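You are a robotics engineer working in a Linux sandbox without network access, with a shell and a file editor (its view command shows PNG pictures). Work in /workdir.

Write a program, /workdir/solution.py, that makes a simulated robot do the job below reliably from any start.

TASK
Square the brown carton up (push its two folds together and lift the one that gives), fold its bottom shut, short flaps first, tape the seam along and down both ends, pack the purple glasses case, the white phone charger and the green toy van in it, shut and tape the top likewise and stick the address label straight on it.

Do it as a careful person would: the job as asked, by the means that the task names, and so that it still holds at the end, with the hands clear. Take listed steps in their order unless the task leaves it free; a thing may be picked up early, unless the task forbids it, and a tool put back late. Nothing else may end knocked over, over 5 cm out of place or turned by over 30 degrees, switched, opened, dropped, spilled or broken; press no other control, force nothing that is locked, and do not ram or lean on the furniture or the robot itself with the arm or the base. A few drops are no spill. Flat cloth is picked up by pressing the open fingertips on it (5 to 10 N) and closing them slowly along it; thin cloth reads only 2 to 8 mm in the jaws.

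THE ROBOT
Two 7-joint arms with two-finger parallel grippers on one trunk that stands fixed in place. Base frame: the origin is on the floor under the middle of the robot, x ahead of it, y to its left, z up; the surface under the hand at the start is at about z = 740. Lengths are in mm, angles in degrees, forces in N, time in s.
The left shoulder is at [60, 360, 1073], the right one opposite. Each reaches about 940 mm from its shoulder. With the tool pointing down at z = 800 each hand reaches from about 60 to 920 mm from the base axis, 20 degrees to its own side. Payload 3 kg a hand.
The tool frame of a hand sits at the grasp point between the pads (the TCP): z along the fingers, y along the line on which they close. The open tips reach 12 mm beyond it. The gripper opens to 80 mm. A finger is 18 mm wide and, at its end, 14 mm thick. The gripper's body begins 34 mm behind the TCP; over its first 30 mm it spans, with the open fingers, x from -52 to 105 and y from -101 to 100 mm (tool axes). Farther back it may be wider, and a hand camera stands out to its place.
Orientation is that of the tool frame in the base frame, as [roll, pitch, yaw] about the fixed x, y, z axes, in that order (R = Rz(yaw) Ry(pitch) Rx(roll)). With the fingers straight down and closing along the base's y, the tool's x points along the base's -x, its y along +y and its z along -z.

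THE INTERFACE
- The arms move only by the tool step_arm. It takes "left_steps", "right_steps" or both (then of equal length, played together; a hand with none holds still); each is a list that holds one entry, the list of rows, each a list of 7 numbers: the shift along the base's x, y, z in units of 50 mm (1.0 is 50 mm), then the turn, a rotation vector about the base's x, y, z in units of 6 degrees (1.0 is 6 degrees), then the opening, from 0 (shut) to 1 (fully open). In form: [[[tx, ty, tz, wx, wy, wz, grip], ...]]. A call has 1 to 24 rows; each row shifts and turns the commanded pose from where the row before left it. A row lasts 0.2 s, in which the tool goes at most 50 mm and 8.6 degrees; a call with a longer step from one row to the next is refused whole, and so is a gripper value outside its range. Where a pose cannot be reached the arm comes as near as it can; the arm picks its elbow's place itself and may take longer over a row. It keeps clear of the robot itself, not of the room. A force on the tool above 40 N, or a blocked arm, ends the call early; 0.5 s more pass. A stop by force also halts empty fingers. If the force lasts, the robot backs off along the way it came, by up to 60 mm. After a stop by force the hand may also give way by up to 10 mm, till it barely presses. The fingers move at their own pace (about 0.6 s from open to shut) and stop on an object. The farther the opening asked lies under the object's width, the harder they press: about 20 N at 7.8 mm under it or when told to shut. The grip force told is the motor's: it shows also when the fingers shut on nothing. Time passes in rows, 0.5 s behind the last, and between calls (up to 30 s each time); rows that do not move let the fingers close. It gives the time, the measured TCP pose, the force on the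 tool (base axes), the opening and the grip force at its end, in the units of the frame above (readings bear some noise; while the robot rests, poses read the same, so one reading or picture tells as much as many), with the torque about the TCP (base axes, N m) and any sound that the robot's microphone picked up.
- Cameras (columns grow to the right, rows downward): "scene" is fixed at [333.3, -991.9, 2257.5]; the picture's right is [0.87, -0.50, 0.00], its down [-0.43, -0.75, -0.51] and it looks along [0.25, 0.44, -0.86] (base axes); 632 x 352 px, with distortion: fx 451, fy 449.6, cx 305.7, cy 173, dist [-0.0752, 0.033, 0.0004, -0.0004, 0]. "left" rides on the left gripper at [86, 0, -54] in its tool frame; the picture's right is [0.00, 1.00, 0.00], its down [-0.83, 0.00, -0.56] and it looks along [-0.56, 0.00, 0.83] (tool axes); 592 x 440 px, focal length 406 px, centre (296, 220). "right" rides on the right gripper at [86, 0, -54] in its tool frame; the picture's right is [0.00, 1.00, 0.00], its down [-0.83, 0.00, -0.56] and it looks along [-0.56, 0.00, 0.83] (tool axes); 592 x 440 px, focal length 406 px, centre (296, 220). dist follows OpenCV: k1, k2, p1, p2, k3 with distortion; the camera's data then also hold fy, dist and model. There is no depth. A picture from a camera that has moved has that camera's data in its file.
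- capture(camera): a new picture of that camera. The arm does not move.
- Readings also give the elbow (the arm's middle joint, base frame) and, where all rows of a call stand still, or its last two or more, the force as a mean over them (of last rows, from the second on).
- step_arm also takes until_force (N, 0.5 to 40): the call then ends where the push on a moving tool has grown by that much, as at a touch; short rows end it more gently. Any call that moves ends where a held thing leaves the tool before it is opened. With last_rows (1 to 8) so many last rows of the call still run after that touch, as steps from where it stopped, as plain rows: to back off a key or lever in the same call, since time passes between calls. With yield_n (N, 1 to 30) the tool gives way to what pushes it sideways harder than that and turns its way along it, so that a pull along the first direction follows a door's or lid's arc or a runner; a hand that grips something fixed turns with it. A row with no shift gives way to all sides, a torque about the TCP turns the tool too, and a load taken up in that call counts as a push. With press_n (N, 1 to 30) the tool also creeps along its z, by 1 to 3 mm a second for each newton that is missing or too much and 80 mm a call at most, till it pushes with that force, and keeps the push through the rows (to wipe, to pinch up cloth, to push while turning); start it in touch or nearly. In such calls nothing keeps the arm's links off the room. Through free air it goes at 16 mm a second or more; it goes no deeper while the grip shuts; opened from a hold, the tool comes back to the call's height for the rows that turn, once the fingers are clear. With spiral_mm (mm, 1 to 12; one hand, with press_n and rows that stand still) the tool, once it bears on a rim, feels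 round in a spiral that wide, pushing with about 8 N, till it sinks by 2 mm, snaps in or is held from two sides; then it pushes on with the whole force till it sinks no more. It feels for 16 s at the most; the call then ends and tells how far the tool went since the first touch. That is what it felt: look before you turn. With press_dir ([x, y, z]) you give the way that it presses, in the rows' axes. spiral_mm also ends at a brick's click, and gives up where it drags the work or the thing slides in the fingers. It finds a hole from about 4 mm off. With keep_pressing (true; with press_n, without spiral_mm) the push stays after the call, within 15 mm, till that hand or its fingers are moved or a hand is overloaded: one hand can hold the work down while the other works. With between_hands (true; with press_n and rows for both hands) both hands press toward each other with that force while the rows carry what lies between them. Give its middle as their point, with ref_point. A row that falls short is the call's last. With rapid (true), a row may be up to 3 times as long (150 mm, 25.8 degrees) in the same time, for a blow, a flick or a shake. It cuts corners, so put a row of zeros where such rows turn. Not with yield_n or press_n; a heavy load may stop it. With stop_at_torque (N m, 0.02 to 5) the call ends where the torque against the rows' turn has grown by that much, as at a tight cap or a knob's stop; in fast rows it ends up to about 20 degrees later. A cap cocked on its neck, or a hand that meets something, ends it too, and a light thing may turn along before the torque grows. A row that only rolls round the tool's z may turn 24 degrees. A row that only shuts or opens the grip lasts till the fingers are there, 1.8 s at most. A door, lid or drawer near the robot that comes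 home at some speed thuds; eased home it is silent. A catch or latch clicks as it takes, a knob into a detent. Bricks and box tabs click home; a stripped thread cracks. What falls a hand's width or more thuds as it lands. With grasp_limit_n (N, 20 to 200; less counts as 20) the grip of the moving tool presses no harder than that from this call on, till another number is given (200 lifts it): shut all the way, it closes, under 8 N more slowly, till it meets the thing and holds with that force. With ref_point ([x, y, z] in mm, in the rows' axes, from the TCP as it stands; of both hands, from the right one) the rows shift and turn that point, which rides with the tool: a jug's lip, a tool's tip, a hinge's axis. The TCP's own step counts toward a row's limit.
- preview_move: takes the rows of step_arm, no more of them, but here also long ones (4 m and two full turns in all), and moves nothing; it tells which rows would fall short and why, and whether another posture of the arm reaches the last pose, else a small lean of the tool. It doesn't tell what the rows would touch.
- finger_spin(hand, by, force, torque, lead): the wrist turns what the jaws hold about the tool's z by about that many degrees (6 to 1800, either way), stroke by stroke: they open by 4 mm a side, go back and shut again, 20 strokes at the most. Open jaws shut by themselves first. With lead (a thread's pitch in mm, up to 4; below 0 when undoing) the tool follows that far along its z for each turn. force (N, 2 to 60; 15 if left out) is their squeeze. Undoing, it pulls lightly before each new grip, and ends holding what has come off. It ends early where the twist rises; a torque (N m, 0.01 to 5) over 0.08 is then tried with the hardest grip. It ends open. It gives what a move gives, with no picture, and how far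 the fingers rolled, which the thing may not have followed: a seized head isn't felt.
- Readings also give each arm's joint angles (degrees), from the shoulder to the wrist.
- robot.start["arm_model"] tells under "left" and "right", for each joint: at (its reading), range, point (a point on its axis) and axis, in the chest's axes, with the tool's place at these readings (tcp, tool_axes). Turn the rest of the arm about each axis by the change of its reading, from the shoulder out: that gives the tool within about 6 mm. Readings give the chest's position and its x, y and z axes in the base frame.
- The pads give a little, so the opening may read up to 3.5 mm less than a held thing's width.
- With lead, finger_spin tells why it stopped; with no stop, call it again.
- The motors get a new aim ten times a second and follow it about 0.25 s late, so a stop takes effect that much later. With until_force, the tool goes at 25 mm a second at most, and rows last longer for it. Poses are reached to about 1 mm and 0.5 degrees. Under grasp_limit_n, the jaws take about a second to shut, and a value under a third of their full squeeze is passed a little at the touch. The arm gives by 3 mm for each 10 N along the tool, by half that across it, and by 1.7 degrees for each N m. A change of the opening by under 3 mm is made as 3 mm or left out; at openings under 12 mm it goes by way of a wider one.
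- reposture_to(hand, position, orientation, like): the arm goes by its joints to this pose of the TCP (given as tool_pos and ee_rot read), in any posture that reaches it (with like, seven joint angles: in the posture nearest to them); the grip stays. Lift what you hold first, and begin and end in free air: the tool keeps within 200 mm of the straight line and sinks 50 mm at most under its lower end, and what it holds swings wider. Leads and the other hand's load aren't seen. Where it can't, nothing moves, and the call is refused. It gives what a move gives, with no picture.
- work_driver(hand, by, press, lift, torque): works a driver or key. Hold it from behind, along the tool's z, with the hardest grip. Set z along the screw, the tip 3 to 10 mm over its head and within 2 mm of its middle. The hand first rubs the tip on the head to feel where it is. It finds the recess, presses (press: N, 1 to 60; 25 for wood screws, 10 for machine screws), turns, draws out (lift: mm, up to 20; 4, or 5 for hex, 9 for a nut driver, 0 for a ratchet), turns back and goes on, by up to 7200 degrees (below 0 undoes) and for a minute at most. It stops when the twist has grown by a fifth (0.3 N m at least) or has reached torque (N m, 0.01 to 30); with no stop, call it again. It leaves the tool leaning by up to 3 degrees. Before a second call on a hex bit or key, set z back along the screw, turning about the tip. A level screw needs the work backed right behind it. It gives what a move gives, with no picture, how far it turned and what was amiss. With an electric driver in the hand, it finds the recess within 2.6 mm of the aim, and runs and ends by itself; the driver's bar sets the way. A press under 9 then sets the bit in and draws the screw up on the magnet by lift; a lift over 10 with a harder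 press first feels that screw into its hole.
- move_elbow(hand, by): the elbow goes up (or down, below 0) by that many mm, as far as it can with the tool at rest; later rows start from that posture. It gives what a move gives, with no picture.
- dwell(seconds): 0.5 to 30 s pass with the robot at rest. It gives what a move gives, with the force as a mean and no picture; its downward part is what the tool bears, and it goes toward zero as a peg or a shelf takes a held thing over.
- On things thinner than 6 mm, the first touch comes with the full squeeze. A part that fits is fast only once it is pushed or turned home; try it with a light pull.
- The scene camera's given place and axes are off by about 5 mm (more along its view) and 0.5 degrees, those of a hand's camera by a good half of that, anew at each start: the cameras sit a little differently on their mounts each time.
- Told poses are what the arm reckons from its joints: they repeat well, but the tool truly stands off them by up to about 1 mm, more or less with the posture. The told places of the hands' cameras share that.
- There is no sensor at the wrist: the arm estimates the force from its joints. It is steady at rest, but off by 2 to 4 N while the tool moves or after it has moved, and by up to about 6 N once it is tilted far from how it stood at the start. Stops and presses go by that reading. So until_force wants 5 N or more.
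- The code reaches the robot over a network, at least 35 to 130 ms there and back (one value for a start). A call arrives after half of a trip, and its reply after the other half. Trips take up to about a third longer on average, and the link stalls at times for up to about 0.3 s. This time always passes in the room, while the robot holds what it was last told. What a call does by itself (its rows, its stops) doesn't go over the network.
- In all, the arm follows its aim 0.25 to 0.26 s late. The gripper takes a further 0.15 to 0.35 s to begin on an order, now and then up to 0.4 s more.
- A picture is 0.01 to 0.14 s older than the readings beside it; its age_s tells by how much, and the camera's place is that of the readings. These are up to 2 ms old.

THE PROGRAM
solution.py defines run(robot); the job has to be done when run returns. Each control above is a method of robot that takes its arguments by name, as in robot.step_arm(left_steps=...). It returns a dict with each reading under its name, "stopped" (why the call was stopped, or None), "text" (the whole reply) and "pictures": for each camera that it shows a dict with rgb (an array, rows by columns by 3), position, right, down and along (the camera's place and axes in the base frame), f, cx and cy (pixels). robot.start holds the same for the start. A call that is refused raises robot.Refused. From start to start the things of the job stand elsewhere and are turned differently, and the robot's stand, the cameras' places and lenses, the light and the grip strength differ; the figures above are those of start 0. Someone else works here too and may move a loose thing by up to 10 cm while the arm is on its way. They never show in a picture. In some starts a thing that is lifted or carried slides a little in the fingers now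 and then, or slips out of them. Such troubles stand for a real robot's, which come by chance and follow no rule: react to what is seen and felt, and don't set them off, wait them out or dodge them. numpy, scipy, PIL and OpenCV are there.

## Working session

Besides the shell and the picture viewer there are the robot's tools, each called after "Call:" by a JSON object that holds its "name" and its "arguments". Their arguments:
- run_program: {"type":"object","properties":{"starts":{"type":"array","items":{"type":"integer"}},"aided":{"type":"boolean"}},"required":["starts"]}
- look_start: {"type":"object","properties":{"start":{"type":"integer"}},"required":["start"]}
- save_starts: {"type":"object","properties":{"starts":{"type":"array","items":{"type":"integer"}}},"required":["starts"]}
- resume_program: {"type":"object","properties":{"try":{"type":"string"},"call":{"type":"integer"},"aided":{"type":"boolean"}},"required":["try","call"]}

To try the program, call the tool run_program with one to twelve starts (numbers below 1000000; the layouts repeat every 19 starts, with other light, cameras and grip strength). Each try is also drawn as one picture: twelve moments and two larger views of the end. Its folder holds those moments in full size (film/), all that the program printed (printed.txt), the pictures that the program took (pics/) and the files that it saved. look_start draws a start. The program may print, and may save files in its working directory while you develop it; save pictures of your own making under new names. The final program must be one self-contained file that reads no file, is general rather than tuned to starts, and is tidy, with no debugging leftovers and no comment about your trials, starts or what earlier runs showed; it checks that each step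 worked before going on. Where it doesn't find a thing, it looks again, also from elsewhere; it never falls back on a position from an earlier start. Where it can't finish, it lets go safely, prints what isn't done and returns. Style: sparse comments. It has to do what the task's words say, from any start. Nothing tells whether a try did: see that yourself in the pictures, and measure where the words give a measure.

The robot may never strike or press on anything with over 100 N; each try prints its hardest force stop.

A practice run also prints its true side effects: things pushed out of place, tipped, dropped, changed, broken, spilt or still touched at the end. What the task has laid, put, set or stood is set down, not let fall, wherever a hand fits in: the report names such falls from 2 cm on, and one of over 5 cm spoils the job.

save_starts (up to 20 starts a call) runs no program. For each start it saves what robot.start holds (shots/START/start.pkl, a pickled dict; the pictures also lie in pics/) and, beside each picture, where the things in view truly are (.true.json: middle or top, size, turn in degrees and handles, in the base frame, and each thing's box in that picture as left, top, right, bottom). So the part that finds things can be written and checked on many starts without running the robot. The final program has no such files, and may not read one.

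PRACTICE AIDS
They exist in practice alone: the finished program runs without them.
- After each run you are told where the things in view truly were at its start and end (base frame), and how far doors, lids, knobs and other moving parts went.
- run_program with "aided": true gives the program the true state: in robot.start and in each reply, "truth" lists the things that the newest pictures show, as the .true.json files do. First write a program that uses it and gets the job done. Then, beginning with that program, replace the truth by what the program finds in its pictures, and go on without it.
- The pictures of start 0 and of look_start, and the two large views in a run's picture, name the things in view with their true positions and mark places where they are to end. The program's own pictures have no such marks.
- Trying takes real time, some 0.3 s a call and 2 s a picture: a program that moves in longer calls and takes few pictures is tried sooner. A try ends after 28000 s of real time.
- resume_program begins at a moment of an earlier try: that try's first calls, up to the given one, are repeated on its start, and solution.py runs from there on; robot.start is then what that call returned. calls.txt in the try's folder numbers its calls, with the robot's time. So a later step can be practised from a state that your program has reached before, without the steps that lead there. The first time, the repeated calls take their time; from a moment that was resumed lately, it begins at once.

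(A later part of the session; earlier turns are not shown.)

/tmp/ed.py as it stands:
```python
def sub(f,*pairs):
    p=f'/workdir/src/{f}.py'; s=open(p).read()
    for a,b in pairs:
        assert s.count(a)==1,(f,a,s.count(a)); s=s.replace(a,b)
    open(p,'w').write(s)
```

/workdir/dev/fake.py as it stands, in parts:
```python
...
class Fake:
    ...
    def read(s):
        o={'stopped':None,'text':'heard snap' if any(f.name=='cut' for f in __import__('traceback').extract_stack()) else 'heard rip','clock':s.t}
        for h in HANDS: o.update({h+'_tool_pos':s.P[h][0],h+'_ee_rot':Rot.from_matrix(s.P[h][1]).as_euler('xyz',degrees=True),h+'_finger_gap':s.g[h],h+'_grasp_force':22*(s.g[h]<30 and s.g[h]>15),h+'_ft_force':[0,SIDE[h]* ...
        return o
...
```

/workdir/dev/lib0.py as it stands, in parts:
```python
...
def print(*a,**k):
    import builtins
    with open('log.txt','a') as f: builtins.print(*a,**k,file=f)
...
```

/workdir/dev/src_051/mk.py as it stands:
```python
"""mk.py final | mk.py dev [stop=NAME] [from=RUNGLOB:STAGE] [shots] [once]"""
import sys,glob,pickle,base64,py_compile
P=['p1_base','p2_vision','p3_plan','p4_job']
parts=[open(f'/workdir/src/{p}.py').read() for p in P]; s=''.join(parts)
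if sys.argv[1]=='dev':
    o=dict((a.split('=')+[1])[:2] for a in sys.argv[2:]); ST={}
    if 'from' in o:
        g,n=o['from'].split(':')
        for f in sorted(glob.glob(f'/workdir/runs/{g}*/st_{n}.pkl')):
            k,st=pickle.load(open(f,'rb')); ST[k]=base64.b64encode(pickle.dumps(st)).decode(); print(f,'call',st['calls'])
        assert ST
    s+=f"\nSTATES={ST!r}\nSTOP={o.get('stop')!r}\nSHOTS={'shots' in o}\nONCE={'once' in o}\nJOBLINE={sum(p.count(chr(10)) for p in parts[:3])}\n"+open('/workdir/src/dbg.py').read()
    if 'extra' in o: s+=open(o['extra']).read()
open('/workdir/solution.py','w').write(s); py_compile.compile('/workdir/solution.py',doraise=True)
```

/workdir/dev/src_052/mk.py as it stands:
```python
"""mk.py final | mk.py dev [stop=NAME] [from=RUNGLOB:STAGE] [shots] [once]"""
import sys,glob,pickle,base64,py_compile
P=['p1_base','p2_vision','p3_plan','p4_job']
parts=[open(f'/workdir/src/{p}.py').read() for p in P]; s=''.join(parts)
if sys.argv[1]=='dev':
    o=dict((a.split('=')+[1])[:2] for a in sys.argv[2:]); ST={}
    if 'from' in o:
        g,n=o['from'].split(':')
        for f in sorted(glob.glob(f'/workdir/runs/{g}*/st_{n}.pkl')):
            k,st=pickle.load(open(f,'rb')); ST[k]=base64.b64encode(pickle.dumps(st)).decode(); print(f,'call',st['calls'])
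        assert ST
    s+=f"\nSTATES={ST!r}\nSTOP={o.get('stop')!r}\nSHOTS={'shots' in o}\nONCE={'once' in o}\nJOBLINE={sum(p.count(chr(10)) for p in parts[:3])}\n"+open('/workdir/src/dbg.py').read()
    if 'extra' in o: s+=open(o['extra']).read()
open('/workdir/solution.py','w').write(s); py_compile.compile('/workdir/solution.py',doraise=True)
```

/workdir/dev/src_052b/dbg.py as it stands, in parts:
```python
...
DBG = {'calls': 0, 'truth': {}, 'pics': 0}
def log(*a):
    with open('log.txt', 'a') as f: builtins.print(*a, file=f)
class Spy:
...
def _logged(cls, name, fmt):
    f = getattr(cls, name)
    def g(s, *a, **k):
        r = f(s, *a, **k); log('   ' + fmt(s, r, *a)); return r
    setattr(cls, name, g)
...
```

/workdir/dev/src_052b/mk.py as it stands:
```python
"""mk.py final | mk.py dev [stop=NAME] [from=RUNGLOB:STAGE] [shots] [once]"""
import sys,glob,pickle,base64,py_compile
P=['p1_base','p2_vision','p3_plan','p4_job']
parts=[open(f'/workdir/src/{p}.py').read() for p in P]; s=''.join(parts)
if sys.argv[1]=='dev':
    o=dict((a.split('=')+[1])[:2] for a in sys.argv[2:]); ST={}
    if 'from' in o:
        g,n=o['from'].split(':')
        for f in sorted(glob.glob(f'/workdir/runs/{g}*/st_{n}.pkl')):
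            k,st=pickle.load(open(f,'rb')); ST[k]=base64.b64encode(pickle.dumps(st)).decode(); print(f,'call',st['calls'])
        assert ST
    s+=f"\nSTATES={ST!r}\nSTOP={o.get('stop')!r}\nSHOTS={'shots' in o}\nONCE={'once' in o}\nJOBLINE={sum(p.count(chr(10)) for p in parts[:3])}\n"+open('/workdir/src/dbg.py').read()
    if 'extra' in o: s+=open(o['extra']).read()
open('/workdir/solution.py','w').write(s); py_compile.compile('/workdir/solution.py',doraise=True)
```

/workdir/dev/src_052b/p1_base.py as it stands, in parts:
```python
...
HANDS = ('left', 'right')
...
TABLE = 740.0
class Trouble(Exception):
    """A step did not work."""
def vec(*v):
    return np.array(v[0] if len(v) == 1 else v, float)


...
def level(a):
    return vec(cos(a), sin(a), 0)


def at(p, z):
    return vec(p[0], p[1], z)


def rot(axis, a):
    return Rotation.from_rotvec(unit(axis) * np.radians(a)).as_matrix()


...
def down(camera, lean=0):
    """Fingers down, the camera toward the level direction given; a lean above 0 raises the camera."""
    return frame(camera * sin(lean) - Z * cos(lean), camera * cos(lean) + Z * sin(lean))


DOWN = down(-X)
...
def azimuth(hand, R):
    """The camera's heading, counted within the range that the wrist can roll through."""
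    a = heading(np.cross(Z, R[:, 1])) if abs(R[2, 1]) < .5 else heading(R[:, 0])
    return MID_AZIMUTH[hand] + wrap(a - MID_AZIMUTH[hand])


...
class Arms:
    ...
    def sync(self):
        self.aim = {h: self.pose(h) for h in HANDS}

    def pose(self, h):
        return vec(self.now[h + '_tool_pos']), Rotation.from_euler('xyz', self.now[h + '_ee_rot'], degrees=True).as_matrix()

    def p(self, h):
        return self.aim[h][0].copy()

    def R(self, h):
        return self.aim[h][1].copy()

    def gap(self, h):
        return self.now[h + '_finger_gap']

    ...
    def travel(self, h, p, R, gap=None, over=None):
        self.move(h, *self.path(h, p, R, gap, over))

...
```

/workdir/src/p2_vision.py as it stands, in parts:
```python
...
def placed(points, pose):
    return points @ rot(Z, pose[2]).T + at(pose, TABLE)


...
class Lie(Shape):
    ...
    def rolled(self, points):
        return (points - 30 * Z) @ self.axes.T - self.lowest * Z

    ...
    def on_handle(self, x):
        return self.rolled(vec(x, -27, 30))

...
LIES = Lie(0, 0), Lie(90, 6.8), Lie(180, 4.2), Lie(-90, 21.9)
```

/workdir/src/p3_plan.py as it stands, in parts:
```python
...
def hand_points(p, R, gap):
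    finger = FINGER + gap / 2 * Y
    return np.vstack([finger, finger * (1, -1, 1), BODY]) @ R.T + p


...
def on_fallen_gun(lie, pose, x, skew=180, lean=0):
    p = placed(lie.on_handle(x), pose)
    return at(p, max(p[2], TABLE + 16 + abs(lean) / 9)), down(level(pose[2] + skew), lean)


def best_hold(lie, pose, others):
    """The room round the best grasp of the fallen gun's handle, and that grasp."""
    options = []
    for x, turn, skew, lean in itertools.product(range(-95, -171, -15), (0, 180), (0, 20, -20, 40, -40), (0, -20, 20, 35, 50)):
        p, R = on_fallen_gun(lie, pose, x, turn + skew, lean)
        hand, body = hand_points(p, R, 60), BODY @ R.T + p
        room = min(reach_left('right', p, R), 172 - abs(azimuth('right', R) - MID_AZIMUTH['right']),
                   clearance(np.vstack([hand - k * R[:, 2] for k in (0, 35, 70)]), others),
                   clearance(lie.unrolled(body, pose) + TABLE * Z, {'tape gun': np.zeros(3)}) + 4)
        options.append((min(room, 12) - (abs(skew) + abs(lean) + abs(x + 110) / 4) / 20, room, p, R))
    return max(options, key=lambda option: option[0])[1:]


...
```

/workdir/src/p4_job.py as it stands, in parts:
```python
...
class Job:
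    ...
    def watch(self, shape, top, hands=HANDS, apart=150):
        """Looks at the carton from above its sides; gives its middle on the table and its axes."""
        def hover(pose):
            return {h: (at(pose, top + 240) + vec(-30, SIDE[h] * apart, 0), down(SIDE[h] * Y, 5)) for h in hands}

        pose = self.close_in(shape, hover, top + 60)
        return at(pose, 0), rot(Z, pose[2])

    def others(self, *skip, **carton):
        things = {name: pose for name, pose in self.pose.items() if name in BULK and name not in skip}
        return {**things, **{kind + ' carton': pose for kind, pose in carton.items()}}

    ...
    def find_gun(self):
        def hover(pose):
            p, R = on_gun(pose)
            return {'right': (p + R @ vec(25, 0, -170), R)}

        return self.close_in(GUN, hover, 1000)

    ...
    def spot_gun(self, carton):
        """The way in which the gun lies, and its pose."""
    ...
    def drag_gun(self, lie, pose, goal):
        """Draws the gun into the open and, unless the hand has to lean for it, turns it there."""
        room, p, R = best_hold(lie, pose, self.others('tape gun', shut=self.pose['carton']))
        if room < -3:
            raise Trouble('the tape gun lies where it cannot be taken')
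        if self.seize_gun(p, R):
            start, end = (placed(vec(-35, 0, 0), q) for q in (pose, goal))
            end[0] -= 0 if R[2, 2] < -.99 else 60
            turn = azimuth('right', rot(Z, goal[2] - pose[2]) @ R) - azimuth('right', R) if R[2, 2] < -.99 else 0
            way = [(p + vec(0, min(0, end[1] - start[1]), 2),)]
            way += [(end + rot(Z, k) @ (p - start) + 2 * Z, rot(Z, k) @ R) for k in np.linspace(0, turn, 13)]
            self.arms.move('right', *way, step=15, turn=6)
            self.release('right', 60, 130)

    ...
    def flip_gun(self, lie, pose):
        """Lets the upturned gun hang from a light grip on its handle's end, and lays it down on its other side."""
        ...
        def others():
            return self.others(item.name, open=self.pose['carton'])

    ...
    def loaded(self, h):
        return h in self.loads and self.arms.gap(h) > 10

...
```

```bash
cd /workdir; cat dev/fake.py | cut -c1-260
```

```text
import sys,pickle,json,glob,time,traceback
from scipy.spatial import cKDTree
for f in('p1_base','p2_vision','p3_plan','p4_job'): exec(compile(open(f'/workdir/src/{f}.py').read(),f,'exec'))
log=lambda *a:0
A=vec; Rot=Rotation
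exec(open('/workdir/dev/kin.py').read())
exec(open('/workdir/dev/lay.py').read().split("if __name__")[0])
exec('NAMES'+open('/workdir/dev/t_vis.py').read().split("NAMES",1)[1].split("def err")[0])
np.set_printoptions(precision=0,suppress=True,linewidth=200)
S9=things(9); GUNS={7:None}
class Fake:
    class Refused(Exception): pass
    def __init__(s,n,ik):
        s.start=pickle.load(open(f'/workdir/shots/{n}/start.pkl','rb')); s.arm={h:Arm(s.start,h) for h in HANDS}; s.ik=ik
        s.q={h:s.arm[h].at for h in HANDS}; s.t=0; s.calls=0; s.pics=0; s.g={h:80 for h in HANDS}; s.msg={}
        s.P={h:(vec(s.start[h+'_tool_pos']),Rot.from_euler('xyz',s.start[h+'_ee_rot'],degrees=True).as_matrix()) for h in HANDS}
    def note(s,kind,v,txt):
        fr=sys._getframe(2)
        while isinstance(fr.f_locals.get('self'),Arms): fr=fr.f_back
        k=(s.stage,f'{fr.f_code.co_name}:{fr.f_lineno}',kind)
        if k not in s.msg or v<s.msg[k][0]: s.msg[k]=(v,txt)
    def reposture_to(s,hand,position,orientation,like):
        s.P[hand]=vec(position),Rot.from_euler('xyz',orientation,degrees=True).as_matrix(); s.q[hand]=s.arm[hand].ik(*s.P[hand],like)[0]; return s.read()
    def step_arm(s,**k):
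        s.calls+=1; rows={h:k[h+'_steps'][0] for h in HANDS if h+'_steps' in k}; n=len(list(rows.values())[0]); assert all(len(r)==n for r in rows.values()) and n<=24
        s.t+=.6
        for i in range(n):
            dt=.2
            for h,r in rows.items():
                r=vec(r[i]); assert np.linalg.norm(r[:3])<=1 and np.linalg.norm(r[3:6])<=1.43
                if 'until_force' in k: dt=max(dt,np.linalg.norm(r[:3])*2)
                p,R=s.P[h]; p=p+50*r[:3]; R=Rot.from_rotvec(np.radians(6*r[3:6])).as_matrix()@R; s.P[h]=p,R; s.g[h]=80*r[6]
                if s.ik:
                    s.q[h],e=s.arm[h].ik(p,R,s.q[h],it=10,center=6)
                    if e>2: s.q[h],e=s.arm[h].ik(p,R,s.q[h],it=30)
                    if e>2: s.note(h+' ik',-e,f'{p} q{s.q[h]}')
                rl=reach_left(h,p,R)
                if rl>500: s.note(h+' inner',-rl,f'{p}')
                if rl<2.5: s.note(h+' reach',rl,f'{p}')
            H={h:hand_points(*s.P[h],s.g[h]) for h in HANDS}
            if np.linalg.norm(s.P['left'][0]-s.P['right'][0])<400:
                d=cKDTree(H['left']).query(H['right'])[0].min()
                if d<32: s.note('hands',d,f"{s.P['left'][0]} {s.P['right'][0]}")
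            for h in rows:
                if H[h][:,2].min()<741: s.note(h+' table',H[h][:,2].min()-740,'')
                for name,q in s.job.others().items():
                    if name=='tape gun' and ('right' in s.job.loads or 'tape' in s.stage and h=='right'): continue
                    if h=='left' and ('pack' in s.stage or 'room' in s.stage) and name!='label' or name=='label' and 'label' in s.stage: continue
                    c=clearance(H[h],{name:q})
                    if c<6: s.note(h+' '+name,c,f'{s.P[h][0]}')
            s.t+=dt
        return s.read()
    def read(s):
        o={'stopped':None,'text':'heard snap' if any(f.name=='cut' for f in __import__('traceback').extract_stack()) else 'heard rip','clock':s.t}
        for h in HANDS: o.update({h+'_tool_pos':s.P[h][0],h+'_ee_rot':Rot.from_matrix(s.P[h][1]).as_euler('xyz',degrees=True),h+'_finger_gap':s.g[h],h+'_grasp_force':22*(s.g[h]<30 and s.g[h]>15),h+'_ft_force':[0,SIDE[h]*10*(abs(s.P[h][0][1]-s.job.site[1])<103 
        return o
LEFT=json.load(open('/workdir/dev/left.json'))
GUNPOS=json.load(open('/workdir/dev/guns.json'))
def play(n,ik=True):
    T=things(n); r=Fake(n,ik); job=r.job=Job(r)
    if 'red tape gun' not in T and str(n) in GUNPOS: T['red tape gun']=dict(centre=GUNPOS[str(n)][:2]+[769],yaw=GUNPOS[str(n)][2])
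    c=tpose(T,LYING)
    if 'red tape gun' not in T: T['red tape gun']=dict(centre=at(c,769)+vec(14+(c[2]+90)*-1,-326,0),yaw=5)
    edge=590 if n==14 else 541
    class V:
        def redness(s,p): return len(p)==12
        def handle_width(s): return .3
        def table(s): return vec([edge,-800],[edge,LEFT[n]],[1200,-800],[1200,LEFT[n]])
    def view(h): r.pics+=1; return V()
    job.view=view; job.holds=lambda h,w:True
    def find(shape,views,among=()):
        if shape.name not in job.pose: job.pose[shape.name]=tpose(T,shape)
        for it,e in zip(ITEMS,()):
            if shape is it.shape and job.arms.p('left')[2]>LOW_RIM+FLAP+85 and 'pack' in r.stage and abs(job.arms.p('left')[1]-job.site[1])<30: job.pose[shape.name]=job.site+vec(88*e,0,0)
        job.pose[shape.name]=job.pose[shape.name].copy(); return True
    job.find=find; out=[]
    for it,e in zip(ITEMS,(-1,1,0)):
        it.shape.fit=lambda v,q,e=e:(.8,job.site+vec(88*e,0,0)); it.shape.score=lambda v,q:0
    LABEL.score=lambda v,q:0; job.apart_from_its_like=lambda s,v:v
    for name,step in job.steps():
        r.stage=name; t0=r.t; before={k:v.copy() for k,v in job.pose.items()}
        try: step()
        except Trouble as why: print('  TROUBLE',name,why); break
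        out.append(round(r.t-t0))
        if name=='make room': print('  parked',{k:v for k,v in job.pose.items() if not np.allclose(v,before[k])})
        if name=='open the carton': print('  carton',before['carton'],'->',job.pose['carton'],'site',job.site)
    print('  times',out,round(r.t),'calls',r.calls,'pics',r.pics)
    for k,(v,t) in r.msg.items(): print('  ',*k,'%.0f'%v,t)
for n in sys.argv[1:]:
    if n!='noik': print('layout',n); play(int(n),'noik' not in sys.argv)
```

```bash
cd /workdir; cat > dev/t_restore.py <<'E'
import sys; sys.argv=sys.argv[:1]
exec(open('/workdir/dev/fake.py').read())
def trial(name,lie,pose,edge=541,sy=-135):
    r=Fake(9,True); job=r.job=Job(r); r.stage='tape '+name; job.holds=lambda h,w:True
    job.site=vec(max(648,edge+88),sy,0); job.near_edge=edge; job.pose={'carton':np.r_[job.site[:2],0,47,47],'label':vec(880,60,0)}
    goal=vec(edge+205,sy-440,0); job.arms.travel('left',vec(536,170,1176),DOWN); job.arms.travel('right',vec(600,-600,1100),down(-Y))
    try:
        if pose is None: (job.flip_gun if lie.roll==180 else job.tip_gun)(lie,goal)
        else:
            t0=time.time(); room,p,R=best_hold(lie,vec(pose),job.others(shut=job.pose['carton'])); print(name,'room %.0f'%room,p,'z',np.round(R[:,2]*100),'az %.0f'%azimuth('right',R),'%.1fs'%(time.time()-t0))
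            job.drag_gun(lie,vec(pose),goal)
    except Trouble as w: print('  T',w)
    for k,(v,t) in r.msg.items(): print('  ',*k,'%.0f'%v,t)
for edge,sy in ((541,-135),(585,-135),(541,-205)):
    for l in LIES[1:]: trial('right%d'%l.roll,l,None,edge,sy)
c=lambda l,x,y,a:at(vec(x,y,0)-rot(Z,a)@l.rolled(vec(-34,-9,29)),a)
trial('152',LIES[3],c(LIES[3],717,-325,-31)); trial('163',LIES[1],c(LIES[1],860,-479,0)); trial('158',LIES[2],c(LIES[2],919,-428,102),sy=-205); trial('124',LIES[2],c(LIES[2],989,-284,-95))
trial('behind',LIES[0],c(LIES[0],840,-100,-90)); trial('behind2',LIES[0],c(LIES[0],850,-280,90)); trial('rev',LIES[0],c(LIES[0],700,-480,170))
E
python3 dev/t_restore.py; python3 dev/fake.py 9 14 6 | grep -e layout -e tape -e TROUB -e times
```

```text
152 room 7 [ 663. -292.  784.] z [   0.   -0. -100.] az 289 0.4s
163 room 17 [ 742. -480.  756.] z [  -0.    0. -100.] az 180 0.4s
158 room -5 [ 926. -550.  762.] z [ 60. -47. -64.] az 322 0.4s
  T the tape gun lies where it cannot be taken
124 room -82 [1012. -225.  762.] z [ 54.  54. -64.] az 405 0.4s
  T the tape gun lies where it cannot be taken
behind room -11 [822.  21. 770.] z [ 22.  26. -94.] az 410 0.4s
  T the tape gun lies where it cannot be taken
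behind2 room 15 [ 868. -356.  770.] z [ 22.  26. -94.] az 230 0.4s
   tape behind2 drag_gun:653 right reach 2 [ 825. -635.  772.]
rev room 21 [ 778. -475.  770.] z [  -0.    0. -100.] az 170 0.4s
layout 9
  times [2, 17, 57, 63, 22, 105, 25, 18, 50, 53, 34, 49, 24, 104, 18, 43] 681 calls 277 pics 59
   tape the bottom lead:54 right reach 2 [ 676. -484.  937.]
   tape the bottom lead:54 hands 24 [ 568. -130.  935.] [ 735. -130. 1107.]
   tape the bottom tape:590 hands 21 [ 568. -130.  950.] [ 735. -130. 1107.]
   tape the top lead:54 right reach 2 [ 676. -484.  937.]
   tape the top lead:54 hands 24 [ 568. -130.  851.] [ 735. -130. 1023.]
   tape the top tape:590 hands 21 [ 568. -130.  866.] [ 735. -130. 1023.]
layout 14
  times [2, 17, 47, 62, 22, 132, 25, 18, 48, 55, 65, 48, 24, 131, 17, 42] 756 calls 311 pics 64
   open the carton open_carton:308 right tape gun 6 [ 713. -421.  760.]
   tape the bottom look_from:123 right reach 2 [ 810. -511. 1018.]
   tape the bottom lead:54 right reach 2 [ 651. -463.  934.]
   tape the bottom lead:54 hands 17 [ 607. -118.  935.] [ 764. -144. 1107.]
   tape the bottom tape:590 hands 15 [ 607. -118.  950.] [ 764. -144. 1107.]
   tape the top look_from:123 right reach 2 [ 814. -512. 1000.]
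   tape the top lead:54 right reach 2 [ 651. -463.  934.]
   tape the top lead:54 hands 17 [ 607. -118.  851.] [ 764. -144. 1023.]
   tape the top tape:590 hands 15 [ 607. -118.  866.] [ 764. -144. 1023.]
layout 6
  times [2, 17, 57, 63, 22, 105, 25, 18, 45, 43, 74, 49, 24, 104, 18, 43] 708 calls 288 pics 61
   tape the bottom lead:54 right reach 2 [ 666. -545.  938.]
   tape the bottom lead:54 hands 24 [ 568. -205.  935.] [ 735. -205. 1107.]
   tape the bottom tape:590 hands 21 [ 568. -205.  950.] [ 735. -205. 1107.]
   tape the top lead:54 right reach 2 [ 666. -545.  938.]
   tape the top lead:54 hands 24 [ 568. -205.  851.] [ 735. -205. 1023.]
   tape the top tape:590 hands 21 [ 568. -205.  866.] [ 735. -205. 1023.]
```

```bash
cd /workdir; cat > /tmp/e3.py <<'E'
exec(open('/tmp/ed.py').read())
sub('p3_plan',
("""    p = placed(lie.on_handle(x), pose)
    return at(p, max(p[2], TABLE + 16 + abs(lean) / 9)), down(level(pose[2] + skew), lean)
""","""    p, R = placed(lie.on_handle(x), pose), down(level(pose[2] + skew), lean)
    return p + max(0, TABLE + 4 - hand_points(p, R, 60)[:, 2].min()) * Z, R
"""),
("""itertools.product(range(-95, -171, -15), (0, 180), (0, 20, -20, 40, -40), (0, -20, 20, 35, 50)):""",
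"""itertools.product(range(-80, -171, -15), (0, 180), range(-54, 55, 18), (-20, 0, 20, 35, 48, 58)):"""))
E
python3 /tmp/e3.py; python3 dev/t_restore.py | grep -v "^  "
cat > dev/drops.py <<'E'

# ==== my own drops, to exercise the recovery ====
import random
DROP = {'left': None, 'right': None, 'n': 0, 'job': None, 'off': False}
_take = Job.take
def take(s, h, p, R, width, gap, lift):
    global STOP
    if DROP['job'] is None:
        DROP['rng'] = random.Random(int(s.robot.start['pictures']['left']['rgb'].sum())); DROP['gun'] = DROP['rng'].random() < GUNSHARE; log('DROPS', 'gun' if DROP['gun'] else 'items')
        STOP = 'tape_bottom' if DROP['gun'] else 'fold_top_long_flaps'
    DROP['job'] = s; rng = DROP['rng']; fr = sys._getframe(1); who = fr.f_back.f_code.co_name
    if h == 'right': want, t = DROP['gun'] and who == 'take_gun' and DROP['n'] < 4, rng.uniform(4.5, 11) if DROP['n'] < 3 else rng.uniform(11, 18)
    else: want, t = not DROP['gun'] and who == 'fetch' and DROP['n'] < 5 and rng.random() < .7, rng.uniform(3, 10)
    r = _take(s, h, p, R, width, gap, lift)
    DROP[h] = s.arms.now['clock'] + t if want and DBG['truth'] else None
    return r
Job.take = take
_tape = Job.tape
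def tape(s, shape, rim):
    if DROP['job'] and DROP['gun'] and not DROP['off'] and DBG['truth']:
        DROP['off'] = True
        if DROP['rng'].random() < .6:
            s.watch(shape, rim); s.gun_home = s.find_gun(); log('OWN FLIP')
            s.drag_gun(LIES[0], s.gun_home, vec(s.near_edge + 205, s.site[1] - 440, 0)); s.flip_gun(*s.spot_gun(shape.parts(s.pose['carton'])))
    return _tape(s, shape, rim)
Job.tape = tape
_getattr = Spy.__getattr__
def dropping(s, n):
    f = _getattr(s, n)
    if n != 'step_arm': return f
    def lead(**k):
        job = DROP['job']
        for h in HANDS:
            rows = k.get(h + '_steps')
            if job and rows and DROP[h] and job.loaded(h) and job.arms.now['clock'] + .2 * len(rows[0]) > DROP[h]:
                m = max(1, int((DROP[h] - job.arms.now['clock']) / .2)); DROP[h] = None; DROP['n'] += 1
                wide = min(1, (job.arms.gap(h) + 4) / 80); R_ = [list(r) for r in rows[0][:m + 4]][:20]; R_ += [[0] * 7] * 4
                R_ = [r[:6] + [wide if i >= m - 1 else r[6]] for i, r in enumerate(R_)]
                f(**{h + '_steps': [R_]})
                o = f(**{h + '_steps': [[[0] * 7] * 5]}); job.arms.grip[h] = 0
                log('DROPPED', h, 'gap', o[h + '_finger_gap'])
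                if o[h + '_finger_gap'] > 10: job.arms.now = o; job.arms.sync(); raise Trouble('own drop: still held')
                return {**o, 'stopped': 'the held thing left the tool (own drop)'}
        return f(**k)
    return lead
Spy.__getattr__ = dropping
GUNSHARE = .6
E
cat >> src/dbg.py <<'E'
_logged(Job, 'spot_gun', lambda s, r, c: 'spot %d %s centre %s true %s' % (r[0].roll, r[1], placed(r[0].rolled(vec(-34, -9, 29)), r[1]), [DBG['truth'].get('red tape gun', {}).get(k) for k in ('centre', 'yaw', 'tilt')]))
E
python3 src/mk.py dev extra=dev/drops.py; bash dev/fk.sh | head -60
```

```text
152 room 6 [ 663. -292.  784.] z [   0.   -0. -100.] az 293 0.5s
163 room 17 [ 742. -480.  756.] z [  -0.    0. -100.] az 180 0.5s
158 room -6 [ 920. -520.  760.] z [ 43. -38. -82.] az 318 0.5s
124 room -67 [1011. -240.  766.] z [ 73.  44. -53.] az 391 0.5s
behind room -15 [822.  21. 770.] z [ 20.  28. -94.] az 414 0.5s
behind2 room 15 [ 868. -356.  770.] z [ 20.  28. -94.] az 234 0.6s
rev room 21 [ 778. -475.  770.] z [  -0.    0. -100.] az 170 0.5s
layout 0
  parked {'glasses case': array([620., 215.,  90.]), 'charger': array([830., 290., 270.])}
  carton [ 722. -310.  -98.    2.] -> [ 650. -130.  -90.   27.] site [ 648. -130.    0.]
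   make room take:201 left label 5 [763.  77. 769.]
   make room take:203 left label 5 [763.  77. 769.]
   make room take:207 left label 3 [762.  79. 782.]
layout 1
  parked {'glasses case': array([830., 261., 270.]), 'toy van': array([605., 276., 225.])}
  carton [ 768. -314.  -80.    2.] -> [ 650. -130.  -90.   27.] site [ 648. -130.    0.]
layout 2
  parked {'glasses case': array([770., 252., 270.]), 'charger': array([665., 312., 180.])}
  carton [ 680. -273.  -85.    2.] -> [ 650. -130.  -90.   27.] site [ 648. -130.    0.]
   make room take:201 left label 2 [779. 201. 769.]
   make room take:203 left label 2 [779. 201. 769.]
layout 3
  parked {'glasses case': array([665., 200., 270.]), 'charger': array([755., 305., 135.])}
  carton [ 735. -270.  -90.    2.] -> [ 650. -130.  -90.   27.] site [ 648. -130.    0.]
layout 4
  parked {'glasses case': array([755., 306., 135.]), 'charger': array([635., 306., 180.])}
  carton [ 669. -299.  -89.    2.] -> [ 650. -130.  -90.   27.] site [ 648. -130.    0.]
layout 5
  parked {'toy van': array([830., 320., 180.]), 'charger': array([605., 155., 270.])}
  carton [ 735. -270.  -90.    2.] -> [ 650. -130.  -90.   27.] site [ 648. -130.    0.]
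layout 6
  parked {'glasses case': array([710., 200., 180.])}
  carton [ 735. -370.  -90.    2.] -> [ 650. -205.  -90.   27.] site [ 648. -205.    0.]
   pack the van take:201 left label 3 [777.  71. 774.]
   pack the van take:203 left label 3 [777.  71. 774.]
   pack the van take:207 left label 5 [777.  71. 788.]
layout 7
  parked {'glasses case': array([665., 290., 180.])}
  carton [ 701. -297. -107.    2.] -> [ 650. -130.  -90.   27.] site [ 648. -130.    0.]
layout 8
  parked {'glasses case': array([665., 311., 180.]), 'toy van': array([770., 161.,  90.])}
  carton [ 720. -279. -110.    2.] -> [ 650. -168.  -90.   27.] site [ 648. -168.    0.]
layout 9
  parked {'glasses case': array([770., 290., 180.])}
  carton [ 735. -270.  -90.    2.] -> [ 650. -130.  -90.   27.] site [ 648. -130.    0.]
layout 10
  parked {'glasses case': array([665., 289., 180.]), 'toy van': array([800., 274.,  90.]), 'charger': array([680., 184., 270.])}
  carton [ 753. -311.  -81.    2.] -> [ 650. -130.  -90.   27.] site [ 648. -130.    0.]
layout 11
  parked {'glasses case': array([830., 304.,  90.]), 'charger': array([605., 304., 225.])}
  carton [ 683. -211. -100.    2.] -> [ 650. -130.  -90.   27.] site [ 648. -130.    0.]
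layout 12
  parked {'glasses case': array([785., 320., 180.]), 'charger': array([800., 215., 270.])}
  carton [ 667. -305.  -92.    2.] -> [ 650. -175.  -90.   27.] site [ 648. -175.    0.]
layout 13
  parked {'glasses case': array([860., 356., 135.])}
  carton [ 705. -259. -111.    2.] -> [ 650. -130.  -90.   27.] site [ 648. -130.    0.]
layout 14
  parked {'glasses case': array([665., 351., 225.])}
  carton [ 694. -204.  -85.    2.] -> [ 699. -130.  -90.   27.] site [ 679. -130.    0.]
   open the carton open_carton:308 right tape gun 6 [ 713. -421.  760.]
layout 15
  parked {'glasses case': array([665., 265., 180.]), 'charger': array([800., 235.,  90.])}
  carton [ 735. -320.  -90.    2.] -> [ 650. -155.  -90.   27.] site [ 648. -155.    0.]
layout 16
  parked {'glasses case': array([785., 267., 135.])}
  carton [ 730. -303.  -64.    2.] -> [ 650. -130.  -90.   27.] site [ 648. -130.    0.]
```

```bash
cd /workdir; sed -i 's/        if room < -3:/        if room < -10:/' src/p4_job.py; python3 src/mk.py dev extra=dev/drops.py
```

```text
(no output)
```

Call:
{"name": "run_program", "arguments": {"starts": [164,165,166,167,168,169,170,171,172,173,174,175], "aided": true}}

```text
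start 164: the program ran to its end; ended at 869 s after 522 calls; force stops 0; side effects: lost case was dropped, not set down; lost charger was dropped, not set down; lost van was dropped, not set down; purple glasses case was let fall 16 cm into its place; white phone charger was let fall 20 cm into its place; green toy van was let fall 7 cm into its place; picture: runs/053_start164/film.png
truly, at the start (base frame, mm): brown carton middle [670.0, -219.0, 742.0], turned -92.0 degrees; purple glasses case middle [660.0, -13.0, 758.0], turned 12.0 degrees; brown carton inside top [626.0, -217.0, 828.0], turned -92.0 degrees; white phone charger middle [681.0, 92.0, 754.0], turned 157.0 degrees; green toy van middle [654.0, 221.0, 759.0], turned -148.0 degrees; address label middle [864.0, 43.0, 815.0], turned -73.0 degrees; brown carton back bottom flap middle [569.0, -385.0, 752.0], turned to 0.0 degrees (shut 90.0, open 0.0); brown carton front bottom flap middle [576.0, -215.0, 742.0], turned to 0.0 degrees (shut 90.0, open 0.0); brown carton right bottom flap middle [572.0, -420.0, 745.0], turned to -0.0 degrees (shut 90.0, open 0.0); brown carton left bottom flap middle [582.0, -180.0, 749.0], turned to 0.0 degrees (shut 90.0, open 0.0); brown carton back wall middle [663.0, -389.0, 752.0], turned to 178.0 degrees (shut 90.0, open 0.0); brown carton right wall middle [661.0, -424.0, 745.0], turned to 2.0 degrees (shut 90.0, open 0.0); brown carton left wall middle [672.0, -184.0, 749.0], turned to 2.0 degrees (shut 90.0, open 0.0); brown carton back top flap middle [757.0, -393.0, 752.0], turned to 0.0 degrees (shut 90.0, open 0.0); brown carton right top flap middle [751.0, -428.0, 745.0], turned to -0.0 degrees (shut 90.0, open 0.0); brown carton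 front top flap middle [764.0, -223.0, 742.0], turned to 0.0 degrees (shut 90.0, open 0.0)
truly, at the end (base frame, mm): brown carton middle [649.0, -276.0, 792.0], turned 178.0 degrees; purple glasses case middle [646.0, -194.0, 763.0], turned 82.0 degrees; brown carton inside top [652.0, -189.0, 748.0], turned 178.0 degrees; white phone charger middle [718.0, -220.0, 770.0], turned -180.0 degrees; green toy van middle [658.0, -193.0, 800.0], turned -93.0 degrees; address label middle [864.0, 43.0, 815.0], turned -73.0 degrees; brown carton front top flap middle [648.0, -306.0, 874.0], turned to -44.2 degrees (shut 90.0, open 0.0); brown carton back top flap middle [650.0, -72.0, 874.0], turned to -44.5 degrees (shut 90.0, open 0.0); brown carton right top flap middle [528.0, -185.0, 882.0], turned to 1.1 degrees (shut 90.0, open 0.0)
truly, parts that move: brown carton back bottom flap turns from 90 (shut) to 0 (open) degrees: 0 at the start, -23.5 to 90.3 on the way, 90.1 at the end; brown carton front bottom flap turns from 90 (shut) to 0 (open) degrees: 0 at the start, -0.2 to 90.3 on the way, 90.1 at the end; brown carton right bottom flap turns from 90 (shut) to 0 (open) degrees: -0 at the start, -31.4 to 165.8 on the way, 89.9 at the end; brown carton left bottom flap turns from 90 (shut) to 0 (open) degrees: 0 at the start, -58.3 to 162 on the way, 89.9 at the end; brown carton back wall turns from 90 (shut) to 0 (open) degrees: 178 at the start, 45.1 to 178 on the way, 92.1 at the end; brown carton right wall turns from 90 (shut) to 0 (open) degrees: 2 at the start, 2 to 134.9 on the way, 87.9 at the end; brown carton left wall turns from 90 (shut) to 0 (open) degrees: 2 at the start, 2 to 134.9 on the way, 87.9 at the end; brown carton back top flap turns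 from 90 (shut) to 0 (open) degrees: 0 at the start, -44.7 to 3.9 on the way, -44.5 at the end
FAILED pack_case the held thing left the tool (own drop)
FAILED pack_charger the held thing left the tool (own drop)
FAILED pack_van the held thing left the tool (own drop)
FAILED pack_van the toy van could not be located
FAILED pack_van the toy van could not be located
FAILED pack_van the toy van could not be located
FAILED pack_van the toy van could not be located
FAILED pack_van the toy van could not be located

start 165: the program ran to its end; ended at 859 s after 441 calls; force stops 0; side effects: lost charger was dropped, not set down; white phone charger was let fall 19 cm into its place; picture: runs/053_start165/film.png
truly, at the start (base frame, mm): brown carton middle [735.0, -180.0, 742.0], turned -111.0 degrees; purple glasses case middle [659.0, 89.0, 758.0], turned 126.0 degrees; brown carton inside top [693.0, -164.0, 828.0], turned -111.0 degrees; white phone charger middle [743.0, 290.0, 754.0], turned -79.0 degrees; green toy van middle [632.0, 232.0, 759.0], turned -151.0 degrees; address label middle [797.0, 100.0, 815.0], turned -96.0 degrees; brown carton back bottom flap middle [587.0, -305.0, 752.0], turned to 0.0 degrees (shut 90.0, open 0.0); brown carton back wall middle [675.0, -338.0, 752.0], turned to 178.0 degrees (shut 90.0, open 0.0); brown carton front bottom flap middle [647.0, -146.0, 742.0], turned to 0.0 degrees (shut 90.0, open 0.0); brown carton left bottom flap middle [663.0, -115.0, 749.0], turned to 0.0 degrees (shut 90.0, open 0.0); brown carton left wall middle [747.0, -147.0, 749.0], turned to 2.0 degrees (shut 90.0, open 0.0); brown carton back top flap middle [762.0, -372.0, 752.0], turned to 0.0 degrees (shut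 90.0, open 0.0); brown carton front top flap middle [822.0, -213.0, 742.0], turned to 0.0 degrees (shut 90.0, open 0.0); brown carton left top flap middle [831.0, -178.0, 749.0], turned to 0.0 degrees (shut 90.0, open 0.0); label feeder middle [823.0, 98.0, 777.0], turned -96.0 degrees
truly, at the end (base frame, mm): brown carton middle [628.0, -218.0, 792.0], turned 180.0 degrees; purple glasses case middle [597.0, -133.0, 765.0], turned 92.0 degrees; brown carton inside top [629.0, -131.0, 748.0], turned 180.0 degrees; white phone charger middle [572.0, 104.0, 763.0], turned -26.0 degrees; green toy van middle [632.0, 232.0, 759.0], turned -151.0 degrees; address label middle [797.0, 100.0, 815.0], turned -96.0 degrees; brown carton back top flap middle [623.0, -14.0, 874.0], turned to -44.4 degrees (shut 90.0, open 0.0); brown carton front top flap middle [628.0, -248.0, 874.0], turned to -45.1 degrees (shut 90.0, open 0.0); brown carton right top flap middle [505.0, -130.0, 882.0], turned to 1.1 degrees (shut 90.0, open 0.0); brown carton back wall middle [623.0, -44.0, 792.0], turned to 92.2 degrees (shut 90.0, open 0.0)
truly, parts that move: brown carton back bottom flap turns from 90 (shut) to 0 (open) degrees: 0 at the start, -20.3 to 90.3 on the way, 90.2 at the end; brown carton back wall turns from 90 (shut) to 0 (open) degrees: 178 at the start, 45 to 178 on the way, 92.2 at the end; brown carton front bottom flap turns from 90 (shut) to 0 (open) degrees: 0 at the start, -0.2 to 90.3 on the way, 90.2 at the end; brown carton left bottom flap turns from 90 (shut) to 0 (open) degrees: 0 at the start, -58.5 to 160.7 on the way, 89.9 at the end; brown carton left wall turns from 90 (shut) to 0 (open) degrees: 2 at the start, 2 to 135 on the way, 87.8 at the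 end; brown carton back top flap turns from 90 (shut) to 0 (open) degrees: 0 at the start, -44.4 to 4.5 on the way, -44.4 at the end; brown carton front top flap turns from 90 (shut) to 0 (open) degrees: 0 at the start, -45.1 to 2.1 on the way, -45.1 at the end; brown carton left top flap turns from 90 (shut) to 0 (open) degrees: 0 at the start, -1.3 to 0 on the way, -1.2 at the end
FAILED pack_charger the held thing left the tool (own drop)
FAILED pack_charger the held thing left the tool (own drop)
FAILED pack_charger the charger could not be located
FAILED pack_charger the charger could not be located
FAILED pack_charger the charger could not be located
FAILED pack_charger the charger could not be located

start 166: the program ran to its end; ended at 1923 s after 785 calls; force stops 0; side effects: none; picture: runs/053_start166/film.png
truly, at the start (base frame, mm): purple glasses case middle [726.0, 109.0, 758.0], turned -27.0 degrees; brown carton inside top [642.0, -123.0, 828.0], turned -85.0 degrees; white phone charger middle [753.0, 244.0, 754.0], turned -110.0 degrees; green toy van middle [836.0, 256.0, 759.0], turned 99.0 degrees; address label middle [952.0, 202.0, 815.0], turned -100.0 degrees; brown carton back bottom flap middle [607.0, -296.0, 752.0], turned to 0.0 degrees (shut 90.0, open 0.0); brown carton back wall middle [701.0, -288.0, 752.0], turned to 178.0 degrees (shut 90.0, open 0.0); brown carton right bottom flap middle [614.0, -331.0, 745.0], turned to -0.0 degrees (shut 90.0, open 0.0); brown carton right wall middle [704.0, -323.0, 745.0], turned to 2.0 degrees (shut 90.0, open 0.0); brown carton front bottom flap middle [593.0, -127.0, 742.0], turned to 0.0 degrees (shut 90.0, open 0.0); brown carton left bottom flap middle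 [594.0, -91.0, 749.0], turned to 0.0 degrees (shut 90.0, open 0.0); brown carton left wall middle [684.0, -84.0, 749.0], turned to 2.0 degrees (shut 90.0, open 0.0); brown carton back top flap middle [794.0, -280.0, 752.0], turned to 0.0 degrees (shut 90.0, open 0.0); brown carton right top flap middle [793.0, -316.0, 745.0], turned to -0.0 degrees (shut 90.0, open 0.0); brown carton front top flap middle [780.0, -111.0, 742.0], turned to 0.0 degrees (shut 90.0, open 0.0); brown carton left top flap middle [773.0, -76.0, 749.0], turned to 0.0 degrees (shut 90.0, open 0.0)
truly, at the end (base frame, mm): brown carton middle [658.0, -218.0, 876.0], turned -6.0 degrees; purple glasses case middle [665.0, 365.0, 758.0], turned 45.0 degrees; white phone charger middle [753.0, 244.0, 754.0], turned -110.0 degrees; green toy van middle [836.0, 256.0, 759.0], turned 99.0 degrees; address label middle [952.0, 202.0, 815.0], turned -100.0 degrees; brown carton back bottom flap middle [678.0, -80.0, 953.0], turned to 53.3 degrees (shut 90.0, open 0.0); brown carton left bottom flap middle [592.0, -124.0, 924.0], turned to 88.4 degrees (shut 90.0, open 0.0); brown carton front bottom flap middle [662.0, -186.0, 956.0], turned to 47.6 degrees (shut 90.0, open 0.0); brown carton back wall middle [682.0, -46.0, 876.0], turned to 91.5 degrees (shut 90.0, open 0.0); brown carton left wall middle [549.0, -118.0, 876.0], turned to 88.5 degrees (shut 90.0, open 0.0)
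truly, parts that move: brown carton back bottom flap turns from 90 (shut) to 0 (open) degrees: 0 at the start, -14.9 to 90.3 on the way, 53.3 at the end; brown carton back wall turns from 90 (shut) to 0 (open) degrees: 178 at the start, 46.1 to 178 on the way, 91.5 at the end; brown carton right bottom flap turns from 90 (shut) to 0 (open) degrees: -0 at the start, -31.4 to 165 on the way, 88.6 at the end; brown carton right wall turns from 90 (shut) to 0 (open) degrees: 2 at the start, 2 to 133.9 on the way, 88.5 at the end; brown carton front bottom flap turns from 90 (shut) to 0 (open) degrees: 0 at the start, -0.2 to 90.3 on the way, 47.6 at the end; brown carton left bottom flap turns from 90 (shut) to 0 (open) degrees: 0 at the start, -58.2 to 162.3 on the way, 88.4 at the end; brown carton left wall turns from 90 (shut) to 0 (open) degrees: 2 at the start, 2 to 133.9 on the way, 88.5 at the end; brown carton back top flap turns from 90 (shut) to 0 (open) degrees: 0 at the start, -1 to 3.2 on the way, 2.1 at the end
FAILED tape_bottom the tape gun could not be laid ready again
FAILED tape_bottom the tape gun could not be laid ready again
FAILED tape_bottom the tape gun could not be laid ready again
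FAILED tape_bottom the tape gun could not be laid ready again
FAILED tape_bottom the tape gun could not be laid ready again
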